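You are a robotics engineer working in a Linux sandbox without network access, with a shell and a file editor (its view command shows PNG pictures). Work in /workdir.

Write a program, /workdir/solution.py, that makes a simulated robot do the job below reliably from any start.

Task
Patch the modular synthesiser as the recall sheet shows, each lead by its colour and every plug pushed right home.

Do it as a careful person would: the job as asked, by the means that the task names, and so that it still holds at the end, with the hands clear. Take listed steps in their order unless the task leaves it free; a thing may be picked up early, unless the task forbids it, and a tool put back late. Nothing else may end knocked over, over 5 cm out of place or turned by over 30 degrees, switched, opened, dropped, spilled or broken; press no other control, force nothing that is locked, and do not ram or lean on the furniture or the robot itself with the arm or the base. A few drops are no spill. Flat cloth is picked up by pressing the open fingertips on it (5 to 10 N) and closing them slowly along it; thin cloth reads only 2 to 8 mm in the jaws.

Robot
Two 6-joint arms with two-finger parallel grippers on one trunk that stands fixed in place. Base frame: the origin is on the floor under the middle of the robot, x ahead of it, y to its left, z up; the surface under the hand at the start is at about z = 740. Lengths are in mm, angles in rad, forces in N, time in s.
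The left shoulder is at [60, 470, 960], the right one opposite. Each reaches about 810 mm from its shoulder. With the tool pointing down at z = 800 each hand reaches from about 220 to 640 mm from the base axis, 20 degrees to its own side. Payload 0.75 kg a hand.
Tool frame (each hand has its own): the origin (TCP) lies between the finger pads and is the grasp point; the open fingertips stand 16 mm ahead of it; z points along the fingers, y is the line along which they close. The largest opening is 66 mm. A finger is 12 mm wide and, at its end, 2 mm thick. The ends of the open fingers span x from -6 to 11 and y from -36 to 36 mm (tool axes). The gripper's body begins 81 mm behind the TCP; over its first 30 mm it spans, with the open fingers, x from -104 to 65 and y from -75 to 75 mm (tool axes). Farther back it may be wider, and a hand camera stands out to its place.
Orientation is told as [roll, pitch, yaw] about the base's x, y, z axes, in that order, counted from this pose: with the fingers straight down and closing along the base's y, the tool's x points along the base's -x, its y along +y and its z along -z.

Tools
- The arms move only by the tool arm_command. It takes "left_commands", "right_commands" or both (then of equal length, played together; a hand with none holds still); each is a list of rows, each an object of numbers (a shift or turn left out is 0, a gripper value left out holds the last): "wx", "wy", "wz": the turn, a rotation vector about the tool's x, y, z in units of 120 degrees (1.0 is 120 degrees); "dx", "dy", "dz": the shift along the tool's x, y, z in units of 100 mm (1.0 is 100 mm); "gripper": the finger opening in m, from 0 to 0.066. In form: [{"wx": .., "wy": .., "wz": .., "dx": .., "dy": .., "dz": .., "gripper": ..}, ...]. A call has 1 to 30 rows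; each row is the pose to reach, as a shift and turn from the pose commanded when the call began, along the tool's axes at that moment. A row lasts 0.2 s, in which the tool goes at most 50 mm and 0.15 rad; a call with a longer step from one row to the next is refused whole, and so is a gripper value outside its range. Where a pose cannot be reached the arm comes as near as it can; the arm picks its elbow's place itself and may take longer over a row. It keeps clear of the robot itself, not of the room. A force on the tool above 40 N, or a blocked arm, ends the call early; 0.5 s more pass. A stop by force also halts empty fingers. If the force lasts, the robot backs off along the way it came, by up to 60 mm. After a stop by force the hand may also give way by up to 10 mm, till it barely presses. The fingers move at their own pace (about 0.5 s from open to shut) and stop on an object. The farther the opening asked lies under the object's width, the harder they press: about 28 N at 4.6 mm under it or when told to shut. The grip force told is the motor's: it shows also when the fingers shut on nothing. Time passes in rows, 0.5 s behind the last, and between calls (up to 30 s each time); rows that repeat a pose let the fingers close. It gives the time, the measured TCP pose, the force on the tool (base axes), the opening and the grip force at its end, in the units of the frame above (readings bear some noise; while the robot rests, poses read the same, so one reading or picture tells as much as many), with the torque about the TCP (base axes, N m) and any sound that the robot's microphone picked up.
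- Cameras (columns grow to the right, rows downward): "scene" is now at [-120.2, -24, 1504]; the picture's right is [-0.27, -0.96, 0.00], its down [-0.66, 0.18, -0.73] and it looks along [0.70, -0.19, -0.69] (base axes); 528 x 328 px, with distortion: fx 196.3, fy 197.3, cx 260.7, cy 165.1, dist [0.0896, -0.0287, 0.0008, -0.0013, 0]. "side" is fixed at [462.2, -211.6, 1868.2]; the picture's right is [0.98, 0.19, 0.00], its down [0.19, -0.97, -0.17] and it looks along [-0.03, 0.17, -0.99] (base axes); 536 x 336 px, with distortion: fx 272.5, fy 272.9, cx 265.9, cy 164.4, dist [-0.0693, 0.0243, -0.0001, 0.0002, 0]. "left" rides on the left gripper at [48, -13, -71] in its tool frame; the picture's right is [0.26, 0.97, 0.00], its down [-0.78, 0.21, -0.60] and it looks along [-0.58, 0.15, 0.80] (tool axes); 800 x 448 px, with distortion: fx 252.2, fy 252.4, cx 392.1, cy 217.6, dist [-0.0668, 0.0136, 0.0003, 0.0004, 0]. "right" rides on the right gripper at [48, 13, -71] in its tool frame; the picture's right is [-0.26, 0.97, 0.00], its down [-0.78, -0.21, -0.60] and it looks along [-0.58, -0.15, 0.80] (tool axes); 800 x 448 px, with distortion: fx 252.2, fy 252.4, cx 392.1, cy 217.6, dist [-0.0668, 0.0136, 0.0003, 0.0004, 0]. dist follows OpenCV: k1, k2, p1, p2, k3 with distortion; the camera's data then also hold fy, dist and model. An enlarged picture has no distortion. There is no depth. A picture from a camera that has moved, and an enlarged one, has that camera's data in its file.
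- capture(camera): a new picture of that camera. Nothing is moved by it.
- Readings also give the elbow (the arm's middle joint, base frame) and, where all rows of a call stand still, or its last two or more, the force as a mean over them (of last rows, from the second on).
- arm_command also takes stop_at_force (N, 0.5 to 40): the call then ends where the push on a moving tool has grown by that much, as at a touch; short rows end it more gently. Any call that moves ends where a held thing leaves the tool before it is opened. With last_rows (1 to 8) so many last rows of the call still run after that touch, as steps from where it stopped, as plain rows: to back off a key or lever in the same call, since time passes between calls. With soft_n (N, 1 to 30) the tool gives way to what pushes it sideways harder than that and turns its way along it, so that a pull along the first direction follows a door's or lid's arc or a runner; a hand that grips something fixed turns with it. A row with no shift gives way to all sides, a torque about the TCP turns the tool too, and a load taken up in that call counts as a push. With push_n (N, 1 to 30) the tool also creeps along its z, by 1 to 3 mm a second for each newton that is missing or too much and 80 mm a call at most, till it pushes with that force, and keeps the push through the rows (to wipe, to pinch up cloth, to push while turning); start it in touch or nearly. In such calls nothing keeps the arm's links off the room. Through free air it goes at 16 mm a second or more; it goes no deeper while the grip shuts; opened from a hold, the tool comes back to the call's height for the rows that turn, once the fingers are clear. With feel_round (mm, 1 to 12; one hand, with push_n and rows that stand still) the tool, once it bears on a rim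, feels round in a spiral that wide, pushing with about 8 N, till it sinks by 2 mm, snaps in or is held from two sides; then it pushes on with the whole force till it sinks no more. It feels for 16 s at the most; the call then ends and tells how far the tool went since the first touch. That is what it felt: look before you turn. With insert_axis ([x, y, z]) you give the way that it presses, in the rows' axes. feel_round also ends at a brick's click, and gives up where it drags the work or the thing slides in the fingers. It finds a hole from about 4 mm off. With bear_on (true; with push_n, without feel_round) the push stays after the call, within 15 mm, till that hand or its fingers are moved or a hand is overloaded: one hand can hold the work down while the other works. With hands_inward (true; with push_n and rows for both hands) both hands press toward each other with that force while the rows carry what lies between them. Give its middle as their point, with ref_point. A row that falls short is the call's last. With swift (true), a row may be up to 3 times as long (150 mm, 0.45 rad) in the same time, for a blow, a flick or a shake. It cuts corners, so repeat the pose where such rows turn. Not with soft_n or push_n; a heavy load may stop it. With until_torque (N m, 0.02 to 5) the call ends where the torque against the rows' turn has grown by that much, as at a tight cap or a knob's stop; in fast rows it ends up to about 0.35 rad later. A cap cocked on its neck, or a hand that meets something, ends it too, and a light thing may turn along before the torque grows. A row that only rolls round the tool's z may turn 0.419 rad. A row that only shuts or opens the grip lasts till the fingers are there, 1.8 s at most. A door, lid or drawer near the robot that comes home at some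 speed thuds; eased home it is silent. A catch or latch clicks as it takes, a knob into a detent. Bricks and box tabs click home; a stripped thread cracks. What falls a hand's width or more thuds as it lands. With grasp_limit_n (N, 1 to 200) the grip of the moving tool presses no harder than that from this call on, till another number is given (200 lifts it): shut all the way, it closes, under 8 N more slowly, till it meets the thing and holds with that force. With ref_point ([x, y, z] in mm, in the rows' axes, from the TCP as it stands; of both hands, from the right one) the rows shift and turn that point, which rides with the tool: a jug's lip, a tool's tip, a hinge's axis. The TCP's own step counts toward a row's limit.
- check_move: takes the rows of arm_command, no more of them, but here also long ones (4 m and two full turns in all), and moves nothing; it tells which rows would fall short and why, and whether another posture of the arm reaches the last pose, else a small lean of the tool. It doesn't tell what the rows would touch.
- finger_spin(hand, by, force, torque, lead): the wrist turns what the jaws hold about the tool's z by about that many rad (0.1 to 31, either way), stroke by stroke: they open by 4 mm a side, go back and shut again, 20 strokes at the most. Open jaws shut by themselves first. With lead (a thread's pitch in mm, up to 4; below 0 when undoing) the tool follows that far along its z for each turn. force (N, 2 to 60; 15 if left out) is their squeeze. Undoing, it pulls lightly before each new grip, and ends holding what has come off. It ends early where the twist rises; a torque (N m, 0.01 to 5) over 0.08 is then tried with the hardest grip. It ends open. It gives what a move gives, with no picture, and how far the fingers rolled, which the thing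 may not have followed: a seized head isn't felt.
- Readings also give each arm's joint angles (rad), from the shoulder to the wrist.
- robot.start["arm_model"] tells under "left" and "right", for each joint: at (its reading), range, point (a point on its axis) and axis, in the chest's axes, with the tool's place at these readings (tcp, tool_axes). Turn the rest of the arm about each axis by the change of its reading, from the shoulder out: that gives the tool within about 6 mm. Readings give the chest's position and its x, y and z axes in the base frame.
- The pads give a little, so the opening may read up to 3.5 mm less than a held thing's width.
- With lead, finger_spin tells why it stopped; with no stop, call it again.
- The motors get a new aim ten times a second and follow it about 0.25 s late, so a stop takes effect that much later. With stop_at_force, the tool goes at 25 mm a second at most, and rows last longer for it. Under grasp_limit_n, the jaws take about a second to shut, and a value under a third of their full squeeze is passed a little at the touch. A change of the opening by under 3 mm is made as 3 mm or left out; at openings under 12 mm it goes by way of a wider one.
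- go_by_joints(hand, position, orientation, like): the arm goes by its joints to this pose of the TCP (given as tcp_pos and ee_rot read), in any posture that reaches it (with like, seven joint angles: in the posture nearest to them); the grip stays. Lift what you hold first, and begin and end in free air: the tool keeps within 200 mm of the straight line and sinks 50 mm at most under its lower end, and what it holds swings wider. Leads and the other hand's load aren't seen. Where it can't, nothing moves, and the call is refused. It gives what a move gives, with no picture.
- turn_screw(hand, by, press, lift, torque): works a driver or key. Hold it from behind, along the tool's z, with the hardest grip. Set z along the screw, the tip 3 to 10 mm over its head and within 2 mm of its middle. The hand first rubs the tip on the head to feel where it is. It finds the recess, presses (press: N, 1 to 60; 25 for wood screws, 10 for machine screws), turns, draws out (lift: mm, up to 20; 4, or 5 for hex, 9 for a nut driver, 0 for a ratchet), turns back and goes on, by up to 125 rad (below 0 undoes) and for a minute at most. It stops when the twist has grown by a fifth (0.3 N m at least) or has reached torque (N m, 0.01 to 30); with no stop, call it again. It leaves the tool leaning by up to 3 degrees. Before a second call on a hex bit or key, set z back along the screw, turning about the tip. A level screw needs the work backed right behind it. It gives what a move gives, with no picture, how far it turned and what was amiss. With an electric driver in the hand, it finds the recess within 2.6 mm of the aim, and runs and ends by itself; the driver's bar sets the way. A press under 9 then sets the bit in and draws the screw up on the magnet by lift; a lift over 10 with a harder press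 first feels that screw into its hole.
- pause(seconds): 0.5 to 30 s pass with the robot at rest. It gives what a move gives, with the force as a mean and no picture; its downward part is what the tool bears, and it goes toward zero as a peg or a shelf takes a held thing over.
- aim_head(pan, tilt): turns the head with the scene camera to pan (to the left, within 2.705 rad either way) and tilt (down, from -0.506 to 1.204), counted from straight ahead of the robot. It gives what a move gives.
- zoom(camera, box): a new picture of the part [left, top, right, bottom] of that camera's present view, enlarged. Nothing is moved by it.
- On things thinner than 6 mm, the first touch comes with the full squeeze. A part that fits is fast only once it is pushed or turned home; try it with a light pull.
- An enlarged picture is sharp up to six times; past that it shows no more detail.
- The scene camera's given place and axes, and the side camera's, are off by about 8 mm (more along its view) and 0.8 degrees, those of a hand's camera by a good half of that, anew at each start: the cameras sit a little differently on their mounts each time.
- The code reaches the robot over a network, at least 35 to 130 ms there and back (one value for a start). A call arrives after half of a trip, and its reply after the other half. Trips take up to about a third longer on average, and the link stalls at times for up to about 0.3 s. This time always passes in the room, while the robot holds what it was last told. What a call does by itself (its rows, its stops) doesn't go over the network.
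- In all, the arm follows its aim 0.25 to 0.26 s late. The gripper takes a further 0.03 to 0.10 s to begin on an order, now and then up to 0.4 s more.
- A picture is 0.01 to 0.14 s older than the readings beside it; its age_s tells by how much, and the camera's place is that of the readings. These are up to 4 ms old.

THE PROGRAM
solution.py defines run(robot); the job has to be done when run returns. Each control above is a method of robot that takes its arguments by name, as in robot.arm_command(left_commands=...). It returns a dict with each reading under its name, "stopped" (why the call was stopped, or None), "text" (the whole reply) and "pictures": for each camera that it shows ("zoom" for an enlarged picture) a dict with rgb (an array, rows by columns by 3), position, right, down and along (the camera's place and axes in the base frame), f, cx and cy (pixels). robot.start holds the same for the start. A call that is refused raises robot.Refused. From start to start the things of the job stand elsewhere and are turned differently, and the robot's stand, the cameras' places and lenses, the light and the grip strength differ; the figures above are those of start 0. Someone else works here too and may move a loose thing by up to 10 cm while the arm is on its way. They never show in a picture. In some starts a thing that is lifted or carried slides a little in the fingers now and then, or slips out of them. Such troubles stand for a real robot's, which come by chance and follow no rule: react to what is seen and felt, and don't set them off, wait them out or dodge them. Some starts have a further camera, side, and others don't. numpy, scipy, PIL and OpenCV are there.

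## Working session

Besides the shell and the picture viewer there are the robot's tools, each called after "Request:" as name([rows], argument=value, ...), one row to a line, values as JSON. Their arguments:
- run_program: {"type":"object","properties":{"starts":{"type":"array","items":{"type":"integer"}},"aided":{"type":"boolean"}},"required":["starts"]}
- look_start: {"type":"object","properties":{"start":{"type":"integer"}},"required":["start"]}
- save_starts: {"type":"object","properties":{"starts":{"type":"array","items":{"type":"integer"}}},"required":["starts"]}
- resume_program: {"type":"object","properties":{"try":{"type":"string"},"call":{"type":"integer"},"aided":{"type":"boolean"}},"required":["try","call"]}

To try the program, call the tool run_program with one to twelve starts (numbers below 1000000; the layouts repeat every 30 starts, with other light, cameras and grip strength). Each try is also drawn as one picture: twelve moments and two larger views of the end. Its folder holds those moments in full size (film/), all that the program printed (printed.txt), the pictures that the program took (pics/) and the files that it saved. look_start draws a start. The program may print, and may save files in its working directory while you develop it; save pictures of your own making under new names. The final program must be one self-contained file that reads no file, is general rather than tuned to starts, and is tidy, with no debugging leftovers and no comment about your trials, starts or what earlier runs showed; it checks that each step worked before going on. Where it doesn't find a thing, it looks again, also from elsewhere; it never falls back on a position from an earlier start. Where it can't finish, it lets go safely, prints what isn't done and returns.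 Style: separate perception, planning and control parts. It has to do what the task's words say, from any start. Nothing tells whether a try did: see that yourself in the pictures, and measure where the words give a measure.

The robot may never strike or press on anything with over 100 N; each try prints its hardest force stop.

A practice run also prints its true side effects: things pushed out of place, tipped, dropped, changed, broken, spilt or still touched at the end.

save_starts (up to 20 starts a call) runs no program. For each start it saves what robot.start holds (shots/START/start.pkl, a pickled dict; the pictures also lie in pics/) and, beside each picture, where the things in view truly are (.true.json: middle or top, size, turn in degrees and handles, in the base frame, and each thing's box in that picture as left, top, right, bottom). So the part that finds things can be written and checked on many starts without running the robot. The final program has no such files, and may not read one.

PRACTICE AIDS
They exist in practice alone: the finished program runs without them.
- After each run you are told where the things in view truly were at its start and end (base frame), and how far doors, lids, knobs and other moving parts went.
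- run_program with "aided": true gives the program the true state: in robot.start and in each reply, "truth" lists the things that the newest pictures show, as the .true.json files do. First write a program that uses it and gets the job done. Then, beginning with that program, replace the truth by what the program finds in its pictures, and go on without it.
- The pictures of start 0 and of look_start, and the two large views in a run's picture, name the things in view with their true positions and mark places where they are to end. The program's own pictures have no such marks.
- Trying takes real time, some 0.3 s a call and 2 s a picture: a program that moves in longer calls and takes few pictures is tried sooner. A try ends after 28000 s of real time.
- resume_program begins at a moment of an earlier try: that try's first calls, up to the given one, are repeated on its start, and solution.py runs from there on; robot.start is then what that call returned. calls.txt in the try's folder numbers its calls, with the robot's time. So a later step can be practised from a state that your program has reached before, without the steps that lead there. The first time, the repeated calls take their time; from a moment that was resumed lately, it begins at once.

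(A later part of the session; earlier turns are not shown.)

```bash
cd /workdir; cat src/l_plan.py src/k_room.py
```

```text
# --------------------------------------------------------------------------------------------------
# Planning: where to look from
# --------------------------------------------------------------------------------------------------

SIGHT = unit([-0.17, 0.0, 1.0])  # the middle of what the fingers leave free of a hand camera's view, in tool axes


def bearing(model, point):
    """The azimuth of a point from the arm's shoulder."""
    return math.atan2(point[1] - model.shoulder[1], point[0] - model.shoulder[0])


def in_sight(model, tool, points):
    """Which points the hand's camera shows, clear of the fingers."""
    rays = apply(inverse(tool), points) - model.mount[:3, 3]
    pixels = model.lens.project(points, tool @ model.mount)
    return (rays[..., 0] > -0.46 * rays[..., 2]) & np.all((pixels > 12) & (pixels < model.lens.size - 12), axis=-1)


def outlooks(model, target, azimuths, tilts, rolls, reaches):
    """Postures that look at the target, by the tool's azimuth, tilt and roll (degrees) and the camera's distance."""
    for azimuth, tilt, roll, reach in itertools.product(azimuths, tilts, rolls, reaches):
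        axes = tool_axes(*deg([azimuth, tilt, roll]))
        joints = model.posture(pose(axes, target - axes @ (SIGHT * reach + model.mount[:3, 3])), 0.15)
        if joints is not None:
            yield joints


def diverse(postures, count, start):
    """Some of the postures that differ much from each other, in an order that is short to travel."""
    postures = np.array(postures)
    weights, chosen, tour = np.array([3.0, 2.0, 2.0, 1.0, 1.5, 0.7]), [], [start]
    for _ in range(min(count, len(postures))):
        known = np.array(chosen or [postures.mean(axis=0)])
        chosen.append(postures[np.argmax(cdist(postures * weights, known * weights).min(axis=1))])
    while chosen:
        tour.append(chosen.pop(int(np.argmin(np.abs(np.array(chosen) - tour[-1]).max(axis=1)))))
    return tour[1:]


# --------------------------------------------------------------------------------------------------
# Planning: grips, and the way into a jack
# --------------------------------------------------------------------------------------------------

def gripped(along, slant, depth=5.0):
    """A plug in the tool frame: held so far from its tip, and pointing so many degrees off the fingers."""
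    axis = -np.array([math.sin(deg(slant)), 0.0, math.cos(deg(slant))])
    return Plug(depth * UP - along * axis, axis)


def desk_grip(along, slant):
    """A grip on a lying plug, as deep as the desk lets the fingers go."""
    return gripped(along, slant, 9.0 + 14.0 * math.cos(deg(slant)) ** 2)


PIN_SPOT, BARREL_SPOT = 14.0, 51.0
PUSH_GRIP = gripped(BARREL_SPOT, 51.0)  # slanted, so that the hand stays above the panel while the plug is upright
OVER_JACK, NEAR_JACK = 95.0, 16.0  # heights of the pin's tip on its way down
RAKES = [Plug(FINGER_OUTLINE[1 if slant > 0 else 2] * [1, 0, 1], gripped(0.0, slant).axis)
         for slant in (-35, -20, 20, 35)]  # the lowest corner of the shut fingers, as if it were the tip of a plug
RAKE_LENGTH, RAKE_END = 50.0, 33.0  # how far the fingertips are drawn over the panel, and how far from the jack they stop
BEHIND_MOTOR = np.array([-85.0, 0.0, -150.0])  # in the tool frame; the motor stands out of the gripper like a hook


def tools_round(held, plug, step=10):
    """The tool poses, all round a plug's axis, that bring a plug in the tool frame onto it."""
    outer, inner = basis(plug.axis), basis(held.axis).T
    for spin in range(0, 360, step):
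        axes = outer @ turn_z(deg(spin)) @ inner
        yield pose(axes, plug.tip - axes @ held.tip)


def realigned(tool, held, plug):
    """The pose nearest to this one that brings a plug in the tool frame onto another."""
    axes = turn_onto(tool[:3, :3] @ held.axis, plug.axis) @ tool[:3, :3]
    return pose(axes, plug.tip - axes @ held.tip)


def backed(tool, length):
    return shifted(tool, -length * tool[:3, 2])


def raised(home, height):
    """Where a hand holds a plug with its tip so high above the jack in which it would be home."""
    return shifted(home, (PIN_LENGTH + height) * UP)


def withdrawn(home):
    """Where a hand waits clear of the plug that it has seated."""
    return shifted(backed(home, 45.0), 100.0 * UP)


def strain(model, joints):
    """How awkward a posture is: about 0 with room to all sides, 1 or more near a limit."""
    return (3.0 * max(0.45 - model.margin(joints), 0.0)) ** 2 + 0.06 * (joints[3] ** 2 + (joints[3] + joints[5]) ** 2)


def entries(model, room, jack, held=PUSH_GRIP):
    """The tool poses from which this arm can seat a plug in a jack, each with its strain and its body."""
    for tool in tools_round(held, room.plug_in(jack), 4):
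        stops = tool, raised(tool, OVER_JACK), raised(tool, NEAR_JACK), withdrawn(tool), backed(tool, 50.0)
        postures = [model.posture(stop) for stop in stops]
        if all(joints is not None for joints in postures) and np.abs(np.diff(postures, axis=0)).max() < 1.0:
            balls = arm_balls(model, postures[0], 24.0)
            if room.clearance(balls[FINGER_END:], ("plugs",)) > 2.0:
                yield tool, max(strain(model, joints) for joints in postures), balls


def crowding(gap):
    return (np.maximum(14.0 - gap, 0.0) / 7.0) ** 2


def brushing(gap):
    return (np.clip(20.0 - gap, 0.0, 40.0) / 25.0) ** 2


def slack(first, second):
    """How much cable is to spare between two plugs, once it has room to bend."""
    return CABLE_LENGTH - 60.0 - distance(first.at(PLUG_LENGTH + 30.0), second.at(PLUG_LENGTH + 30.0))


def looseness(first, second):
    """How much more cable hangs between two held plugs than is safe from looping round a hand."""
    return max(CABLE_LENGTH - 95.0 - distance(first.at(PLUG_LENGTH), second.at(PLUG_LENGTH)), 0.0)


def overreach(tool, held, other):
    """How much cable would be to spare if, coming down from a lead's other plug, it looped round the gripper's motor."""
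    back, end = apply(tool, BEHIND_MOTOR), other.at(PLUG_LENGTH)
    spare = CABLE_LENGTH - distance(held.at(PLUG_LENGTH), BEHIND_MOTOR) - distance(back, end)
    return max(spare, 0.0) * ramp(end[2] - back[2], -60.0, 0.0)


def leeway(tool, held, other):
    """How far a lead's other plug (None if it dangles) is from passing behind the hand, and so winding the cable round it."""
    way = apply(inverse(tool), (other or hanging_plug(held.moved(tool))).at(PLUG_LENGTH)) - held.at(PLUG_LENGTH)
    ahead = way @ unit(UP - held.axis * held.axis[2]) + 0.35 * max(way @ held.axis, 0.0)
    return math.hypot(max(ahead, 0.0), way[1])


def winding(model, held, start, goal, others):
    """The cost of a move for its want of leeway, with the lead's other plug going through some places meanwhile."""
    tools = map(model.true_pose, np.linspace(start, goal, len(others)))
    return 6.0 * ramp(min(leeway(tool, held, other) for tool, other in zip(tools, others)), 75.0, 20.0) ** 2


def draping(home, other):
    """The cost of seating a plug with its lead's other one behind the hand: the cable would lie over the gripper, and catch on it."""
    return 5.0 * ramp(angle_between(-home[:3, 2] * [1, 1, 0], (other.tip - home[:3, 3]) * [1, 1, 0]), deg(82), deg(55))


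def wrong_side(model, tool, held):
    """The cost of letting a cable dangle on the side of the hand that will face away from the lead's other plug."""
    return 3.0 * ramp(model.sign * tool[2, 1], 0.0, 0.5) * fit_to_push(held)


def carries(model, held, plug, step=15):
    """The postures that bring a plug in the tool frame onto another, each with its tool pose."""
    for tool in tools_round(held, plug, step):
        if (joints := model.posture(tool, 0.12)) is not None:
            yield joints, tool


def cheapest(options, further_cost, limit=400):
    """The best of some (cost, ...) tuples, given a further cost that takes longer to work out."""
    best, least = None, np.inf
    for option in sorted(options, key=lambda option: option[0])[:limit]:
        if option[0] >= least:
            break
        if (cost := option[0] + further_cost(*option[1:])) < least:
            best, least = option[1:], cost
    note(f"chose at {least:.2f}")
    return best


def squeeze(gap, least, wanted):
    """The cost of a gap: nothing if it is as wide as wanted, and too much under the least."""
    return np.inf if gap < least else 2.0 * (max(wanted - gap, 0.0) / (wanted - least)) ** 2


def grip_slant(held):
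    return np.degrees(math.atan2(-held.axis[0], -held.axis[2]))


def grip_depth(held):
    return held.at(grip_spot(held))[2]


def by_pin(held):
    return grip_spot(held) < PIN_LENGTH


def pin_hidden(held):
    """Whether a finger stands between the hand's camera and the pin."""
    return not by_pin(held) and -110.0 < grip_slant(held) < 0.0


def grip_is(held, grip):
    """Whether a plug sits in the fingers about as meant."""
    return (abs(grip_slant(held) - grip_slant(grip)) < 9.0 and abs(grip_spot(held) - grip_spot(grip)) < 7.0
            and -6.0 < grip_depth(held) < max(grip_depth(grip) + 4.0, 12.5))


def fit_to_push(held):
    return grip_is(held, PUSH_GRIP)


def clutter(marks, colour, plug, spot):
    """How much of any cable or other plug lies where the fingers would close on this spot of a plug, from 0 to 1."""
    count = 0
    for lead, points in marks.items():
        along, across = (points - plug.at(spot)) @ plug.axis, np.abs((points - plug.tip) @ unit(np.cross(UP, plug.axis)))
        count += np.sum((np.abs(along) < 13.0) & (across < 17.0) & (across > (10.5 if lead == colour else 5.0)))
    return ramp(count, 2.0, 14.0)


def next_probe(misses, view_line):
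    """Where a hole is likeliest, from its seen place, after the pin has met the rim at some offsets."""
    steps = np.arange(-6.0, 6.1, 0.25)
    grid = np.stack(np.meshgrid(steps, steps, indexing="ij"), axis=-1)
    belief = np.exp(-0.5 * ((grid @ view_line / 1.8) ** 2 + (grid @ [-view_line[1], view_line[0]] / 0.9) ** 2))
    for miss in misses:
        belief *= 0.03 + ramp(distance(grid, miss), 0.8, 2.2)
    return np.r_[grid.reshape(-1, 2)[np.argmax(ndimage.gaussian_filter(belief, 3.0))], 0.0]


# --------------------------------------------------------------------------------------------------
# Planning: the order of the leads, and which arm seats which plug
# --------------------------------------------------------------------------------------------------

class Planner:
    """Weighs every order by how awkward the arms' postures are, and how near they pass what is already seated."""

    PASSING = (0.0, 0.25, 0.6)  # by the number of plugs seated by the arm that picks the lead up

    def __init__(self, models, room, patch, tried):
        self.patch, self.ways, self.tried = patch, {}, tried
        self.mates = {jack: mate for pair in patch.values() for jack, mate in itertools.permutations(pair)}
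        plugs = {jack: room.seated_balls([jack]) for jack in self.mates}
        cables = {colour: cable_balls(*map(room.plug_in, pair)) for colour, pair in patch.items()}
        for model, jack in itertools.product(models, self.mates):
            if ways := list(entries(model, room, jack)):
                costs = {name: cost(np.array([apart(body, balls) for _, _, body in ways]))
                         for things, cost in ((plugs, crowding), (cables, brushing)) for name, balls in things.items()}
                drapes = np.array([draping(tool, room.plug_in(self.mates[jack])) for tool, _, _ in ways])
                self.ways[model.side, jack] = np.array([way[1] for way in ways]), drapes, costs

    def entry_cost(self, side, jack, seated):
        if (side, jack) not in self.ways:
            return 1000.0
        strains, drapes, costs = self.ways[side, jack]
        cables = sum(costs[colour] for colour, pair in self.patch.items() if seated.issuperset(pair))
        plugs = np.max([0 * strains] + [costs[other] for other in seated], axis=0)
        return (strains + drapes * (self.mates[jack] in seated) + plugs + cables).min() + 0.5 * len(self.tried[side, jack])

    def lead_plan(self, colour, seated, picker, pushers=()):
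        """The cost and the steps (side, jack) that finish one lead; some of its plugs' pushers may be settled."""
        plans = []
        for jacks in itertools.permutations(set(self.patch[colour]) - seated):
            for sides in itertools.product(SIDES, repeat=len(jacks)):
                if not collections.Counter(pushers) - collections.Counter(sides):
                    cost = sum(self.entry_cost(side, jack, seated | set(jacks[:number]))
                               for number, (side, jack) in enumerate(zip(sides, jacks)))
                    plans.append((cost + self.PASSING[sides.count(picker)], list(zip(sides, jacks))))
        return min(plans)

    def next_lead(self, seated, pickers, delays):
        """The lead to go on with; pickers tells the open leads' sides, delays the cost of taking one of them now."""
        def cost_from(colour, seated, rest):
            return self.lead_plan(colour, seated, pickers[colour])[0] + least(seated.union(self.patch[colour]), rest - {colour})

        @functools.lru_cache(maxsize=None)
        def least(seated, rest):
            return min((cost_from(colour, seated, rest) for colour in rest), default=0.0)

        return min(pickers, key=lambda colour: cost_from(colour, frozenset(seated), frozenset(pickers)) + delays[colour])


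# --------------------------------------------------------------------------------------------------
# Planning: what the arms must keep clear of (a body is a set of balls: x, y, z, radius)
# --------------------------------------------------------------------------------------------------

FINGER_BALLS = np.array([(3.0, 1.0, 12.5, 3.0), (4.5, 2.5, 3.0, 4.0), (7.0, 5.0, -9.0, 6.0), (11.0, 8.0, -24.0, 9.0),
                         (16.0, 12.0, -42.0, 12.0), (16.0, 14.0, -62.0, 14.0)])
BODY_BALLS = np.array([(x, y, -96.0, 16.0) for x in (-12.0, 12.0) for y in (-60.0, -30.0, 0.0, 30.0, 60.0)]
                      + [(-82.0, y, -120.0, 28.0) for y in (-8.0, 8.0)]
                      + [(-45.0, 0.0, -122.0, 20.0), (0.0, 0.0, -130.0, 36.0), (0.0, 0.0, -170.0, 36.0)])
FINGER_END, FINGERS = 8, 24  # so many of a hand's first balls make up the ends of its fingers, and the whole fingers
NO_BALLS = np.zeros((0, 4))
FAR = 5000.0
CASE_LOW, CASE_HIGH = np.array([-70.0, -181.0, -FAR]), np.array([108.0, 181.0, 0.0])  # in the panel frame
CABLE_GIVE = 10.0  # a cable may be brushed so far aside


@functools.lru_cache(maxsize=None)
def hand_balls(sign, gap):
    """The gripper in its tool frame, fingertips first."""
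    fingers = [ball * [x, y, 1, 1] + [0, y * gap / 2, 0, 0] for ball in FINGER_BALLS for x in (-1, 1) for y in (-1, 1)]
    return np.vstack([fingers, BODY_BALLS, [(52.0, 13.0 * sign, -88.0, 18.0)]])


def moved_balls(matrix, balls):
    return np.c_[apply(matrix, balls[:, :3]), balls[:, 3]]


def rod(start, end, radius, count):
    return np.c_[np.linspace(start, end, count), np.full(count, radius)]


def plug_balls(plug, first=3.0, last=PLUG_LENGTH):
    along = np.arange(first, last, 7.0)
    return np.c_[plug.at(along), np.interp(along, *PROFILE.T)]


def cable_balls(first, second):
    """Roughly how the cable arches between two plugs."""
    share = np.linspace(0.0, 1.0, 24)[:, None]
    blends = np.c_[(1 - share) ** 3, 3 * share * (1 - share) ** 2, 3 * share ** 2 * (1 - share), share ** 3]
    for reach in np.arange(40.0, 240.0, 20.0):
        curve = blends @ np.r_[first.at(PLUG_LENGTH + np.array([0, reach])), second.at(PLUG_LENGTH + np.array([reach, 0]))]
        if distance(curve[1:], curve[:-1]).sum() > CABLE_LENGTH - 15.0:
            break
    return np.c_[curve, np.full(len(curve), 3.0)]


def dangling_balls(held):
    """How a lead's cable and other plug hang from a held plug."""
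    out, lengths = heading(math.atan2(held.axis[1], held.axis[0])), np.linspace(0.0, CABLE_LENGTH + PLUG_LENGTH, 30)
    slopes = 4 * np.arctan(math.tan(angle_between(held.axis, -UP) / 4) * np.exp(-(lengths[1:] - lengths[1] / 2) / CABLE_BEND))
    curve = held.at(PLUG_LENGTH) + np.cumsum(np.outer(np.sin(slopes), out) - np.outer(np.cos(slopes), UP), axis=0) * lengths[1]
    return np.c_[curve, np.full(len(curve), 3.0)]


def hanging_plug(held):
    return Plug(dangling_balls(held)[-1, :3], UP)


def arm_balls(model, joints, gap, load=NO_BALLS):
    """An arm from its fingertips to its elbow, with what it holds (given in the tool frame)."""
    elbow, wrist, tool = model.chain(joints + model.offsets)
    hand = moved_balls(tool, np.vstack([hand_balls(model.sign, round(gap)), load]))
    return moved_balls(model.base, np.vstack([hand, rod(wrist, elbow, 38.0, 7)]))


def apart(balls, others):
    """The least gap between two bodies."""
    return (cdist(balls[:, :3], others[:, :3]) - balls[:, 3:] - others[:, 3]).min() if len(others) else np.inf


class Block:
    def __init__(self, low, high, frame=np.eye(4)):
        self.middle, self.half = np.add(low, high) / 2, np.subtract(high, low) / 2
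        self.into = inverse(frame)

    def gap(self, balls):
        beyond = np.abs(apply(self.into, balls[:, :3]) - self.middle) - self.half
        return (np.linalg.norm(np.maximum(beyond, 0), axis=1) + np.minimum(beyond.max(axis=1), 0) - balls[:, 3]).min()


class Room:
    """The furniture, and what is known so far of the things on the desk."""

    def __init__(self):
        self.panel = self.sheet = None
        self.seated, self.plugs, self.cables = {}, NO_BALLS, NO_BALLS
        self.blocks = {"stand": Block((-FAR, -FAR, 0), (200, FAR, 835)),
                       "wall": Block((-FAR, -FAR, 0), (FAR, -690, FAR)),
                       "partition": Block((900, -FAR, 0), (FAR, FAR, FAR)),
                       "synthesiser": Block((0, -400, 0), (FAR, 400, 830)),
                       "sheet": Block((540, -400, 0), (FAR, 400, 1000))}

    def set_panel(self, panel):
        self.panel = panel
        self.blocks["synthesiser"] = Block(CASE_LOW, CASE_HIGH, panel)
        self.blocks["knobs"] = Block((72, -155, -FAR), (98, 155, 22), panel)
        self.set_seated(None, None)

    def set_sheet(self, sheet):
        """The sheet's face, and the prop behind it."""
        height, width = SHEET_HALF_SIZE
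        self.sheet = sheet
        self.blocks["sheet"] = Block((-height, -width, -200.0), (height, width, 2.0), sheet)

    def jack(self, number):
        return apply(self.panel, JACKS[number])

    def runs_under_case(self, plug, margin):
        """Whether the cable of a plug on the desk heads in under the synthesiser, or to within a margin of it."""
        spots = apply(inverse(self.panel), plug.at(PLUG_LENGTH + np.arange(0.0, 170.0, 5.0)))
        return np.all((spots > CASE_LOW - margin) & (spots < CASE_HIGH + margin), axis=1).any()

    def foot_of_case(self, plug):
        """The point at the foot of the synthesiser that a plug's cable heads for."""
        spots = apply(inverse(self.panel), plug.at(PLUG_LENGTH + np.arange(0.0, 300.0, 5.0)))
        nearest = np.clip(spots, CASE_LOW, CASE_HIGH)
        return np.r_[apply(self.panel, nearest[np.argmin(distance(spots[:, :2], nearest[:, :2]))])[:2], TABLE_Z + 5.0]

    def plug_in(self, jack):
        return Plug(self.jack(jack) - PIN_LENGTH * UP, UP)

    def seated_balls(self, jacks):
        """The plugs in these jacks, with the stiff start of their cables."""
        return np.vstack([NO_BALLS] + [plug_balls(self.plug_in(jack), 36.0, 100.0) for jack in jacks])

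    def jacks_of(self, colour):
        return [jack for jack in self.seated if self.seated[jack] == colour]

    def set_seated(self, jack, colour):
        """Notes which lead sits in a jack; None for an empty one."""
        self.seated = {number: lead for number, lead in {**self.seated, jack: colour}.items() if lead}
        self.plugs = self.seated_balls(self.seated)
        self.cables = np.vstack([NO_BALLS] + [cable_balls(*map(self.plug_in, self.jacks_of(lead)))
                                              for lead in COLOURS if len(self.jacks_of(lead)) == 2])

    def clearance(self, balls, skip=()):
        gaps = [block.gap(balls) for name, block in self.blocks.items() if name not in skip]
        if "desk" not in skip:
            gaps.append((balls[:, 2] - balls[:, 3]).min() - TABLE_Z)
        if "plugs" not in skip:
            gaps += [apart(balls, self.plugs), max(apart(balls, self.cables), -5.0) + CABLE_GIVE]
        return min(gaps)


def find_route(start, goal, clearances, valid, rng, wanted=30.0, tries=200):
    """Postures from start to goal (joint vectors of one or both arms) that keep all of some gaps open, or None."""
    def spread(corners):
        legs = [np.linspace(a, b, int(np.abs(b - a).max() / 0.05) + 2)[1:] for a, b in zip(corners, corners[1:])]
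        return np.vstack(legs)

    def rate(vias):
        path = spread([start, *vias, goal])
        gaps, gone, left = np.array([clearances(joints) for joints in path])[:, matter], cdist(path, [start]), cdist(path, [goal])
        due = np.minimum(np.minimum(ends[0] + 150 * gone, ends[1] + 150 * left), wanted)
        lack = np.max(due - gaps, axis=1, initial=0.0)
        unsafe = np.any(gaps < np.minimum(ends[0] - 2.0 + 20 * gone, 4.0))
        return distance(path[1:], path[:-1]).sum() + np.sum((lack / 15.0) ** 2) + 5.0 * unsafe, lack.max(), unsafe, path

    ends = np.array([clearances(start), clearances(goal)])
    matter = (ends[0] != ends[1]) | (ends[0] > 10.0)  # a narrow gap between things that stay put is none of the route's business
    ends = ends[:, matter]
    if ends[1].min(initial=FAR) < 4.0:
        return None
    vias = np.linspace(start, goal, 4)[1:3]
    best = rate(vias)
    for _ in range(tries):
        if best[1] < 0.3 * wanted and not best[2]:
            break
        shifts = rng.normal(size=(1, len(start))) * rng.choice([0.08, 0.2, 0.45]) * (rng.random(len(start)) < 0.5)
        other = vias + shifts * [[[1], [0]], [[0], [1]], [[1], [1]]][rng.integers(3)]
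        if all(map(valid, other)) and (rating := rate(other))[0] < best[0]:
            vias, best = other, rating
    return None if best[2] else best[3]
```

```bash
cd /workdir; cat src/n_job.py src/m_rig.py
```

```text
# --------------------------------------------------------------------------------------------------
# The job: moving about and taking stock
# --------------------------------------------------------------------------------------------------

@dataclass
class Stock:
    """The leads on one side of the desk: their plugs, their outlines in each picture, and how they cover each other."""
    plugs: dict = field(default_factory=dict)
    marks: list = field(default_factory=list)
    covers: collections.Counter = field(default_factory=collections.Counter)

    def add(self, colour, plug):
        if all(distance(plug.at(45.0), other.at(45.0)) > 12.0 for other in self.plugs.get(colour, ())):
            self.plugs.setdefault(colour, []).append(plug)

    def clutter(self, colour, plug, spot):
        return max(clutter(marks, colour, plug, spot) for marks in self.marks)

    def hindrance(self, colour):
        """The cost of taking a lead now: for others that lie across it, or where it would be gripped."""
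        return (sum(3.0 * ramp(self.covers[colour, other] - self.covers[other, colour], 3.0, 10.0) for other in self.plugs)
                + 1.5 * min(self.clutter(colour, plug, PIN_SPOT) for plug in self.plugs[colour]))


class Workplace:
    """The rig in its room: free moves that keep clear of everything, and the first look round."""

    def __init__(self, robot):
        self.rig, self.room, self.rng = Rig(robot), Room(), np.random.default_rng(1)
        self.hands = list(self.rig.hands.values())
        self.face, self.head_error, self.patch = None, None, {}
        self.lead = None  # the colour of the lead that is being worked on

    def other(self, hand):
        return self.hands[1 - self.hands.index(hand)]

    def holders(self):
        return [hand for hand in self.hands if hand.held is not None]

    def seated_end(self):
        return next(map(self.room.plug_in, self.room.jacks_of(self.lead)), None)

    def cable_gaps(self, postures, lenience=0.0):
        """How far the cable in hand stays from the arms, from looping round them and from being taut, in these postures."""
        holders, joints = self.holders(), {hand: postures.get(hand, hand.joints) for hand in self.hands}
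        if not holders:
            return []
        first, second, *_ = [hand.plug(joints[hand]) for hand in holders] + [self.seated_end()]
        cable = cable_balls(first, second) if second else dangling_balls(first)
        gaps = [max(apart(cable, arm_balls(hand.model, joints[hand], hand.gap)[FINGERS * (hand in holders):]), -5.0) + CABLE_GIVE
                for hand in self.hands]
        ends = [(hand.model.true_pose(joints[hand]), hand.held, other) for hand, other in zip(holders, (second, first))]
        gaps += [0.5 * leeway(*end) - 5.0 for end in ends]
        if len(holders) == 2:
            gaps += [30.0 - 0.3 * looseness(first, second), 30.0 - 0.4 * max(overreach(*end) for end in ends)]
        return [gap + lenience for gap in gaps] + ([slack(first, second)] if second else [])

    def clearance(self, postures):
        """The least gap with some hands in these postures, and the rest where they are."""
        bodies = {hand: hand.balls(postures.get(hand)) for hand in self.hands}
        return min(apart(*bodies.values()), *(self.room.clearance(bodies[hand]) for hand in postures))

    def among_cables(self, hand, joints):
        """Whether a cable could be caught on the hand in this posture."""
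        def stretch(span):
            return sum(distance(balls[:, :3], plug.at(PLUG_LENGTH)) - balls[:, 3] for plug in (span[0], span[-1])).min()

        balls = hand.balls(joints)
        spans = [[self.room.plug_in(jack) for jack in self.room.jacks_of(colour)] for colour in self.patch]
        spans += [[self.seated_end(), holder.plug()] for holder in self.holders() if holder is not hand and self.seated_end()]
        return hand.caught or any(stretch(span) < CABLE_LENGTH + 50.0 for span in spans if span)

    def move(self, paths, speed=120.0, gap=None, easing=3):
        """Follows paths, feeling the way as long as a hand is among the cables; tells whether they got to the end."""
        wary = max(len(list(itertools.takewhile(functools.partial(self.among_cables, hand), path))) for hand, path in paths.items())
        near, far = ({hand: path[part] for hand, path in paths.items() if len(path[part])} for part in (slice(wary), slice(wary, None)))
        return (not near or self.rig.feel_along(near, gap)) and (not far or self.rig.follow(far, speed, gap, easing))

    def travel(self, goals, speed=220.0, gap=None, easing=3):
        """Takes the hands through free air to these postures."""
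        def split(joints):
            return dict(zip(goals, joints.reshape(-1, 6)))

        for lenience in (0.0, 4.0, 12.0):
            path = find_route(np.concatenate([hand.joints for hand in goals]), np.concatenate(list(goals.values())),
                              lambda joints: [self.clearance(split(joints)), *self.cable_gaps(split(joints), lenience)],
                              lambda joints: all(hand.model.margin(part) > 0.08 for hand, part in split(joints).items()),
                              self.rng)
            if path is not None:
                if self.move(dict(zip(goals, np.split(path, len(goals), axis=1))), speed, gap, easing):
                    return
                if self.rig.reply["stopped"]:
                    raise Stopped(f"a free move was cut short ({self.rig.reply['stopped']})")
        raise Setback("no clear way was found")

    def rest_posture(self, hand):
        place = np.array([330.0, -hand.model.sign * 430.0, 1060.0])
        return hand.model.posture(pose(tool_axes(bearing(hand.model, place), 0.2, 0.0), place))

    def rest(self, *hands):
        goals = {hand: self.rest_posture(hand) for hand in hands}
        if any(np.abs(joints - hand.joints).max() > 0.05 for hand, joints in goals.items()):
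            self.travel(goals)
        for hand in hands:
            hand.caught = False

    def go_look(self, hand, points, azimuths=range(-90, 91, 30), tilts=(0, 15), rolls=range(-90, 91, 15),
                reaches=(330, 380)):
        """Goes where the hand's camera shows most of the points."""
        def merit(joints):
            shown = in_sight(hand.model, hand.model.true_pose(joints), points).mean()
            return 10 * shown + min(self.clearance({hand: joints}), 50.0) / 10 - 0.3 * distance(joints, hand.joints)

        postures = [joints for joints in outlooks(hand.model, points.mean(axis=0), azimuths, tilts, rolls, reaches)
                    if self.clearance({hand: joints}) > 20.0]
        if not postures:
            raise Setback(f"the {hand.side} hand can't look at {points.mean(axis=0).round()}")
        self.travel({hand: max(postures, key=merit)})

    def find_panel(self):
        """The panel's rough frame, from the first picture that shows enough of its jacks."""
        for x, y in ((400, -20), (330, -120), (470, 80), (470, -120), (330, 80), (560, -20), (400, 220), (400, -260)):
            hand = self.rig.hands["left" if y > 0 else "right"]
            with attempt():
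                self.rest(self.other(hand))
                self.go_look(hand, JACKS + [x, y, PANEL_Z])
                view = self.rig.look(hand)
                if (sighting := sight_panel(view)) and len(sighting.jacks) >= 11:
                    frame = view.camera @ inverse(sighting.camera_on_panel)
                    return pose(turn_z(math.atan2(frame[1, 0], frame[0, 0])), [*frame[:2, 3], PANEL_Z])
        raise Setback("the synthesiser was not found")

    def calibrate_arms(self):
        """Looks at the panel from differing postures, to learn how both arms truly stand and where the panel is."""
        self.room.set_panel(self.find_panel())
        jacks, sightings = apply(self.room.panel, JACKS), {side: [] for side in SIDES}
        for hand in self.hands[::-1]:
            self.rest(self.other(hand))
            azimuths = hand.model.sign * np.arange(5, 96, 15)
            postures = [joints for joints in outlooks(hand.model, jacks.mean(axis=0), azimuths, (0, 15, 30, 45),
                                                      range(-135, 136, 15), (200, 250, 310))
                        if in_sight(hand.model, hand.model.true_pose(joints), jacks).sum() >= 14
                        and self.clearance({hand: joints}) > 50.0]
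            for joints in diverse(postures, 6, hand.joints) + postures[::len(postures) // 6 + 1]:
                with attempt():
                    self.travel({hand: joints}, gap=66.0)
                    self.rig.pause(0.5)
                    sightings[hand.side] += filter(None, [sight_panel(self.rig.look(hand))])
                if len(sightings[hand.side]) == 6:
                    break
        arms = {hand.side: hand.model for hand in self.hands}
        for _ in range(2):
            if min(map(len, sightings.values())) < 4:
                raise Setback("the panel was seen too seldom to calibrate the arms")
            for side, arm in arms.items():
                arm.told_mount = mean_pose([sighting.view.told_mount for sighting in sightings[side]])
            panel, misfits = calibrate(arms, sightings)
            fitting = iter(misfits < 3.0)
            sightings = {side: [sighting for sighting in sightings[side] if next(fitting)] for side in arms}
        note("panel", panel[:3, 3], np.degrees(np.arctan2(panel[1, 0], panel[0, 0])), misfits.max())
        self.room.set_panel(panel)
        self.face = PanelFace(sum(sightings.values(), []))
        for hand in self.hands:
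            hand.tint = grey_tint(sightings[hand.side])

    def read_patch(self):
        """Each lead's two jacks, from the recall sheet."""
        corners = np.array([(x, y, 0.0) for x in (-70.0, 70.0) for y in (-230.0, 230.0)])
        for hand, across in itertools.product(self.hands, (0.0, 110.0, -110.0)):
            with attempt():
                self.rest(self.other(hand))
                self.go_look(hand, apply(expected_sheet(self.room.panel), corners + [0.0, across, 0.0]),
                             hand.model.sign * np.array([0, 10, 20]), (45, 55, 65), range(-30, 31, 15), (380, 440))
                for points in (apply(expected_sheet(self.room.panel), corners * 1.25 + [0.0, across, 0.0]), None):
                    if reading := read_sheet(self.rig.look(hand, points), self.room.panel):
                        self.room.set_sheet(reading[0])
                        return reading[1]
        raise Setback("the recall sheet could not be read")

    def survey(self, side, colours, thorough):
        """What lies on one side of the desk, of the leads of these colours; if thorough, on and round the synthesiser too."""
        hand, stock = self.rig.hands[side], Stock()
        middle, half = np.array([480.0, -hand.model.sign * 300.0]), (290.0, 380.0)
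        patches = [(x, middle[1] * 1.1, 250.0) for x in (400.0, 590.0)]
        if thorough:
            x, y = self.room.panel[:2, 3]
            patches += [(x + dx, y - hand.model.sign * dy, 130.0) for dx, dy in ((110, 100), (-90, 100), (-90, 260), (0, 0))]
        for x, y, width in patches:
            points = np.array([(x + dx, y + dy, TABLE_Z) for dx in (-110, 0, 110) for dy in (-width, 0, width)])
            with attempt():
                self.go_look(hand, points, reaches=(380, 430))
                view = self.rig.look(hand, points)
                view.blank(self.room.sheet, *SHEET_HALF_SIZE)
                levels = [([*middle, TABLE_Z], half)] + thorough * [(self.room.panel[:3, 3], (130.0, 200.0))]
                for colour, level in itertools.product(colours, levels):
                    for plug in lying_plugs(view, colour, *level):
                        if -8.0 < self.room.clearance(plug_balls(plug), ("stand", "plugs")) < 4.0:
                            stock.add(colour, plug)
                view.blank(self.room.panel, 110.0, 180.0)
                marks, covers = lead_marks(view, stock.plugs, middle, half)
                stock.marks.append(marks)
                stock.covers |= covers
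        return stock

    def panel_from_head(self):
        view = self.rig.look_from_head(apply(self.room.panel, JACKS), 140.0)
        view.camera = self.head_error @ view.told
        return self.face.find(view, self.room.panel)

    def calibrate_head(self):
        """Learns how far off the scene camera sees the panel, so that it can keep watch on it."""
        self.rest(*self.hands)
        self.head_error = np.eye(4)
        seen = self.panel_from_head()
        self.head_error = None if seen is None else self.room.panel @ inverse(seen)

    def check_panel(self, hand=None, within=9.0):
        """The panel as a hand's camera shows it, or else the scene camera; a shifted one is noted and breaks off the step."""
        def check(panel, within):
            if panel is not None and distance(apply(panel, JACKS), apply(self.room.panel, JACKS)).mean() > within:
                self.room.set_panel(panel)
                raise Setback("the synthesiser has been shifted")
            return panel

        from_head = None if self.head_error is None else check(self.panel_from_head(), 9.0)
        from_hand = None if hand is None else check(self.face.find(self.rig.look(hand), self.room.panel), within)
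        return from_head if from_hand is None else from_hand


# --------------------------------------------------------------------------------------------------
# Control: the hands
# --------------------------------------------------------------------------------------------------

ROW_TIME, ROW_SHIFT, ROW_TURN, ROW_JOINT, MOST_ROWS = 0.2, 44.0, 0.135, 0.2, 30
TUG = 8.0  # in N; a careful move ends where the force has grown so much
FRICTION_BAND = np.array([4.5, 12.5, 7.0, 4.0, 3.0, 4.0]) / 1000  # how far a joint trails its aim, either way


class Setback(Exception):
    """A step did not work; the job goes on from what is seen next."""


class Stopped(Setback):
    """Something held an arm back on its way, or took what it held."""


@contextlib.contextmanager
def attempt():
    """Runs a step that may fail without ending the job."""
    try:
        yield
    except Setback as setback:
        print("setback:", setback)


class Hand:
    """The latest readings of one arm, and the joint angles that its motors aim at."""

    def __init__(self, side, start):
        self.side = side
        self.model = ArmModel(side, start)
        self.take(start)
        self.forget_aim()
        self.held = None
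        self.caught = False  # whether it has felt a tug since it was last at rest
        self.tint = np.ones(3, np.float32)

    def take(self, reply):
        self.joints = np.delete(np.array(reply[f"{self.side}_joint angles"], float), 2)
        self.read = told_pose(reply, self.side)
        self.gap = reply[f"{self.side}_finger_gap"]
        self.force = np.array(reply.get(f"{self.side}_mean force") or reply[f"{self.side}_contact_force"], float)

    @property
    def pose(self):
        return self.read @ inverse(self.model.read_pose(self.joints)) @ self.model.true_pose(self.joints)

    def plug(self, joints=None):
        """Where the held plug is, now or in another posture."""
        return self.held.moved(self.pose if joints is None else self.model.true_pose(joints))

    def held_back(self, limit=14.0):
        """Whether more pulls on the hand than its joints' friction and a lead's weight account for."""
        return np.linalg.norm(self.force) > limit

    def sag(self, joints):
        """How far the arm's weight takes its joints from their aim."""
        elbow, wrist, tool = self.model.chain(joints)
        out = [(point - self.model.shoulder) @ heading(self.model.sign * joints[0]) for point in (elbow, wrist, tool[:3, 3])]
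        return np.array([0.0, 2e-5 * (out[1] + out[2]), 1.3e-5 * (out[1] + out[2] - 2 * out[0]), 0.0, 0.003, 0.0])

    def offset(self):
        """How far the joints rest from their aim, friction aside."""
        return self.joints - self.aim - self.trail

    def aims_along(self, path, offset=None):
        """The aims that draw the joints along a path against their weight and friction."""
        aims, trail, last = [], self.trail, self.joints
        for joints in path:
            trail = np.clip(trail - 20.0 * np.sign(joints - last) * np.maximum(np.abs(joints - last) - 0.0006, 0.0),
                            -FRICTION_BAND, FRICTION_BAND)
            aims.append(joints - trail - (self.sag(joints) if offset is None else offset))
            last = joints
        return aims

    def aim_at(self, aim):
        self.trail = np.clip(self.trail - (aim - self.aim), -FRICTION_BAND, FRICTION_BAND)
        self.aim = aim

    def forget_aim(self):
        """Takes it that the joints rest where their weight alone leaves them."""
        self.aim, self.trail = self.joints - self.sag(self.joints), np.zeros(6)

    def step_to(self, aim):
        return inverse(self.model.read_pose(self.aim)) @ self.model.read_pose(aim)

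    def line_to(self, target):
        """The postures along a straight line from here to a true pose."""
        path = self.model.line(self.joints, self.model.true_pose(self.joints) @ inverse(self.pose) @ target)
        if path is None:
            raise Setback(f"the {self.side} hand can't reach {target[:3, 3].round()}")
        return path

    def balls(self, joints=None, gap=None):
        return arm_balls(self.model, self.joints if joints is None else joints, self.gap if gap is None else gap,
                         NO_BALLS if self.held is None else plug_balls(self.held))


class Rig:
    """Motions of the two hands, and their cameras."""

    def __init__(self, robot):
        self.robot = robot
        self.hands = {side: Hand(side, robot.start) for side in SIDES}
        self.head = View(robot.start["pictures"]["scene"])
        self.reply, self.snaps = robot.start, 0
        self.caution = 1  # so many times slower the arms move; it grows each time that they run into something

    def call(self, name, **arguments):
        try:
            reply = getattr(self.robot, name)(**arguments)
        except self.robot.Refused as refusal:
            raise Setback(f"{name} was refused: {refusal}") from refusal
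        self.snaps += "snap" in reply["text"].partition("heard:")[2]
        if "left_tcp_pos" in reply:
            self.reply = reply
            for hand in self.hands.values():
                hand.take(reply)
        return reply

    def pause(self, seconds):
        self.call("pause", seconds=seconds)

    def look(self, hand, points=None, margin=8.0):
        """A picture from the hand's camera, enlarged round some points if they are given."""
        if points is None:
            reply = self.call("capture", camera=hand.side)
        else:
            reply = self.call("zoom", camera=hand.side, box=hand.model.lens.zoom_box(hand.pose @ hand.model.mount, points, margin))
        view = View(next(iter(reply["pictures"].values())))
        view.rgb /= hand.tint
        view.joints, view.told_mount = hand.joints, inverse(hand.read) @ view.told
        view.camera = hand.model.true_camera(view.told, view.joints)
        hand.read = view.told @ inverse(hand.model.told_mount)
        return view

    def look_from_head(self, points, margin):
        """A picture from the scene camera, enlarged round some points."""
        return View(self.call("zoom", camera="scene", box=self.head.zoom_box(self.head.told, points, margin))["pictures"]["zoom"])

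    def command(self, steps, gap=None, **options):
        """Runs each hand's list of steps (poses in its tool frame) as one call; tells whether they ran to their end."""
        rows = {f"{hand.side}_commands": [command_row(step, gap) for step in path] for hand, path in steps.items()}
        reply = self.call("arm_command", **rows, **options)
        return not reply["stopped"] and "out of reach" not in reply["text"]

    def play(self, aims, gap=None, **options):
        """Runs each hand's list of aims as one call."""
        went_on = self.command({hand: [hand.step_to(aim) for aim in path] for hand, path in aims.items()}, gap, **options)
        for hand, path in aims.items():
            for aim in path:
                hand.aim_at(aim)
            if not went_on:
                hand.forget_aim()
        self.caution = min(self.caution + ("passed its limit" in (self.reply["stopped"] or "")), 4)
        return went_on

    def grip(self, hand, gap, rows=2):
        self.play({hand: [hand.aim] * rows}, gap)

    def bear(self, hand, direction, force, rows=10, twist=0.0):
        """Pushes the held plug along a direction with a force, giving way to the sides; it may be twisted to and fro."""
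        axis, middle = hand.pose[:3, :3].T @ direction, hand.held.at(BARREL_SPOT)
        steps = [pose(place=middle) @ pose(turn(angle * axis)) @ pose(place=-middle)
                 for angle in twist * np.sin(2 * np.pi * np.minimum(np.arange(1, rows + 1) / 8, 1.0)).round(6)]
        went_on = self.command({hand: steps}, push_n=force, insert_axis=list(map(float, axis)), soft_n=2)
        hand.forget_aim()
        hand.aim_at(hand.aims_along(hand.line_to(shifted(hand.pose, 2.0 * direction)))[-1])
        return went_on

    def follow(self, paths, speed=200.0, gap=None, easing=3, **options):
        """Moves the hands together along lists of postures; tells whether they got to the end."""
        for hand in paths:
            if np.any(np.abs(hand.joints - hand.sag(hand.joints) - hand.aim) > 3 * FRICTION_BAND):
                hand.aim = hand.joints - hand.sag(hand.joints) - hand.trail
        aims = {hand: np.array([hand.aim] + hand.aims_along(path)) for hand, path in paths.items()}
        return all(self.play(call, gap, **options) for call in timetable(aims, speed, easing, self.caution))

    def feel_along(self, paths, gap=None):
        """Follows paths slowly; if something tugs at a hand, goes back till that has eased. Tells whether they got to the end.

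        The joints' friction trips the force stop too; a true tug is still there when the hand rests a little farther on.
        """
        def part(first, last, order=1):
            return {hand: path[first:last + 1][::order] for hand, path in paths.items()}

        def tugged():
            return [hand for hand in paths if hand.held_back(limits[hand])]

        paths, limits = in_short_steps(paths), {hand: max(TUG, np.linalg.norm(hand.force)) + 1.5 for hand in paths}
        reached, end, checks = 0, max(map(len, paths.values())) - 1, 0
        while reached < end and not tugged():
            if checks:
                checks, reached = checks - 1, reached + 1
                self.follow(part(reached, reached), 60.0, gap, 2)
                note("feel", [(hand.side, hand.pose[:3, 3].round().tolist(), round(float(np.linalg.norm(hand.force)), 1)) for hand in paths])
            elif self.follow(part(reached + 1, end), 100.0, gap, 2, stop_at_force=TUG):
                reached = end
            elif "as much as was asked" in (self.reply["stopped"] or ""):
                checks, reached = 4, max(reached, np.argmin(sum(distance(path, hand.joints) for hand, path in paths.items())))
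            else:
                return False
        if caught := tugged():
            note("tug", [(hand.side, hand.pose[:3, 3], hand.force) for hand in paths])
            for hand in caught:
                hand.caught = True
            self.follow(part(max(reached - 10, 0), reached, -1), 60.0)
            raise Stopped(f"something holds the {caught[0].side} hand back")
        return True

    def ease(self, hand, targets, speed=60.0, offset=None):
        """Short moves through some poses, reckoned from how far the joints rest from their aim in free air."""
        path = hand.line_to(targets[0]) + [hand.line_to(target)[-1] for target in targets[1:]]
        aims = np.array([hand.aim] + hand.aims_along(path, hand.offset() if offset is None else offset))
        return all(self.play(call) for call in timetable({hand: aims}, speed, 2))


def command_row(step, gap):
    values = np.r_[turn_vector(step[:3, :3]) / deg(120), step[:3, 3] / 100]
    row = dict(zip(("wx", "wy", "wz", "dx", "dy", "dz"), map(float, values)))
    return row if gap is None else dict(row, gripper=gap / 1000)


def steps_needed(hand, path, shift, angle, joint):
    """Each leg of a path, counted in steps with these limits to the tool's shift and turn and to any joint's."""
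    poses = [hand.model.read_pose(joints) for joints in path]
    gaps = np.array([gap_between(a, b) for a, b in zip(poses, poses[1:])])
    return np.c_[gaps / (shift, angle), np.abs(np.diff(path, axis=0)) / joint].max(axis=1)


def step_marks(paths, *limits):
    """How many steps lead to each posture of some equally long paths that are gone along together."""
    return np.r_[0.0, np.cumsum(np.max([steps_needed(hand, path, *limits) for hand, path in paths.items()], axis=0) + 1e-6)]


def in_short_steps(paths):
    """Some equally long paths, from where the hands are, in steps of a few millimetres."""
    paths = {hand: np.vstack([hand.joints, path]) for hand, path in paths.items()}
    marks = step_marks(paths, 6.0, 0.04, 0.1)
    places = np.linspace(0.0, marks[-1], math.ceil(marks[-1]) + 1)
    return {hand: interp1d(marks, path, axis=0)(places) for hand, path in paths.items()}


def timetable(aims, speed, easing, caution=1):
    """Cuts equally long paths of aims into calls of rows; each call speeds up and slows down over so many rows."""
    marks = caution * step_marks(aims, min(speed * ROW_TIME, ROW_SHIFT), ROW_TURN, ROW_JOINT)
    calls = math.ceil(marks[-1] / (MOST_ROWS - easing))
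    for first, last in itertools.pairwise(np.linspace(0.0, marks[-1], calls + 1)):
        places = np.linspace(first, last, math.ceil(last - first) + 1)[1:]
        places = np.r_[np.full(easing - 1, first), places, np.full(easing, last)]
        yield {hand: list(np.array([np.convolve(np.interp(places, marks, joint), np.ones(easing) / easing, "valid")
                                    for joint in path.T]).T) for hand, path in aims.items()}
```

```bash
cd /workdir; cat dev/state.py; sed -n 1,126p src/a_head.py | grep -n -i -E "JACK|CABLE|PIN_|PLUG_|PANEL" | head -40; grep -n "FINGER_OUTLINE" src/*.py; grep -n -E "^(JACK|ROW_P|CABLE|PIN_|PLUG_|PANEL|PROFILE)" src/*.py; ls runs | tail -30
```

```text
exec(open("/workdir/dev/load.py").read())
import zlib
exec(open('/workdir/dev/dbg.py').read().split('import base64, zlib')[1].split('def keep')[0])
def states(r): return pickle.load(open(rundir(r)+'/states.pkl','rb'))
def state(r,call):
    S=states(r); k=max((k for k in S if k[0]<=call),key=lambda k:k[0]); e,picker,_,tag,t=pickle.loads(zlib.decompress(S[k])); w=_dec(e)
    w.hands=list(w.rig.hands.values()); w.picker=w.rig.hands.get(picker); [h.__dict__.setdefault("caught",False) for h in w.hands]; return w
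def calls(r): return pickle.load(open(rundir(r)+'/calls.pkl','rb'))
def rowpose(row): return pose(turn(np.array([row['wx'],row['wy'],row['wz']])*deg(120)),np.array([row['dx'],row['dy'],row['dz']])*100)
def reading(text,key):
    for l in text.split('\n'):
        if l.startswith(key+':'): return np.array(eval(l.split(':',1)[1]))
src/d_panel.py:18:FINGER_OUTLINE = np.array([(10.4, 58.0, -14.0), (8.4, 33.2, 16.0), (-1.3, 32.8, 15.0), (-5.4, 32.8, -14.0)])
src/d_panel.py:128:        corners = views[0].project(FINGER_OUTLINE * mirror, mount) - tip
src/l_plan.py:59:RAKES = [Plug(FINGER_OUTLINE[1 if slant > 0 else 2] * [1, 0, 1], gripped(0.0, slant).axis)
src/d_panel.py:12:JACK_NAMES = [f"{module} {jack}" for module, jacks in MODULES.items() for jack in jacks]
src/d_panel.py:13:JACK_CELLS = np.array([(row, column) for column, jacks in enumerate(MODULES.values()) for row in range(len(jacks))])
src/d_panel.py:14:JACKS = np.c_[(1 - JACK_CELLS[:, 0]) * ROW_PITCH, (2.5 - JACK_CELLS[:, 1]) * COLUMN_PITCH, np.zeros(len(JACK_CELLS))]
src/e_plug.py:11:PIN_LENGTH, PIN_RADIUS, BARREL_END, BARREL_RADIUS, PLUG_LENGTH = 29.4, 3.0, 61.8, 7.0, 74.0
src/e_plug.py:12:CABLE_LENGTH, CABLE_BEND = 345.0, 34.0
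src/e_plug.py:14:PROFILE = np.array([(0.0, 1.8), (1.5, PIN_RADIUS), (PIN_LENGTH, PIN_RADIUS), (PIN_LENGTH, 6.05), (30.9, BARREL_RADIUS),
src/k_room.py:14:CABLE_GIVE = 10.0  # a cable may be brushed so far aside
src/l_plan.py:56:PIN_SPOT, BARREL_SPOT = 14.0, 51.0
src/o_hands.py:7:PIN_GAP, BARREL_GAP = 4.9, 12.5  # what the fingers read on a plug
src/p_job.py:5:PIN_GRIPS = [gripped(PIN_SPOT, slant, 7.0) for slant in (-70, -90, -110)]
060_start74
061_start65
062_start65
063_start122
063_start124
063_start125
063_start126
063_start127
063_start130
063_start135
063_start136
063_start145
063_start148
063_start158
063_start162
064_start122
065_start136
066_start136
067_start227
067_start262
067_start298
067_start303
067_start312
067_start528
067_start534
067_start567
067_start634
067_start763
067_start794
067_start889
```

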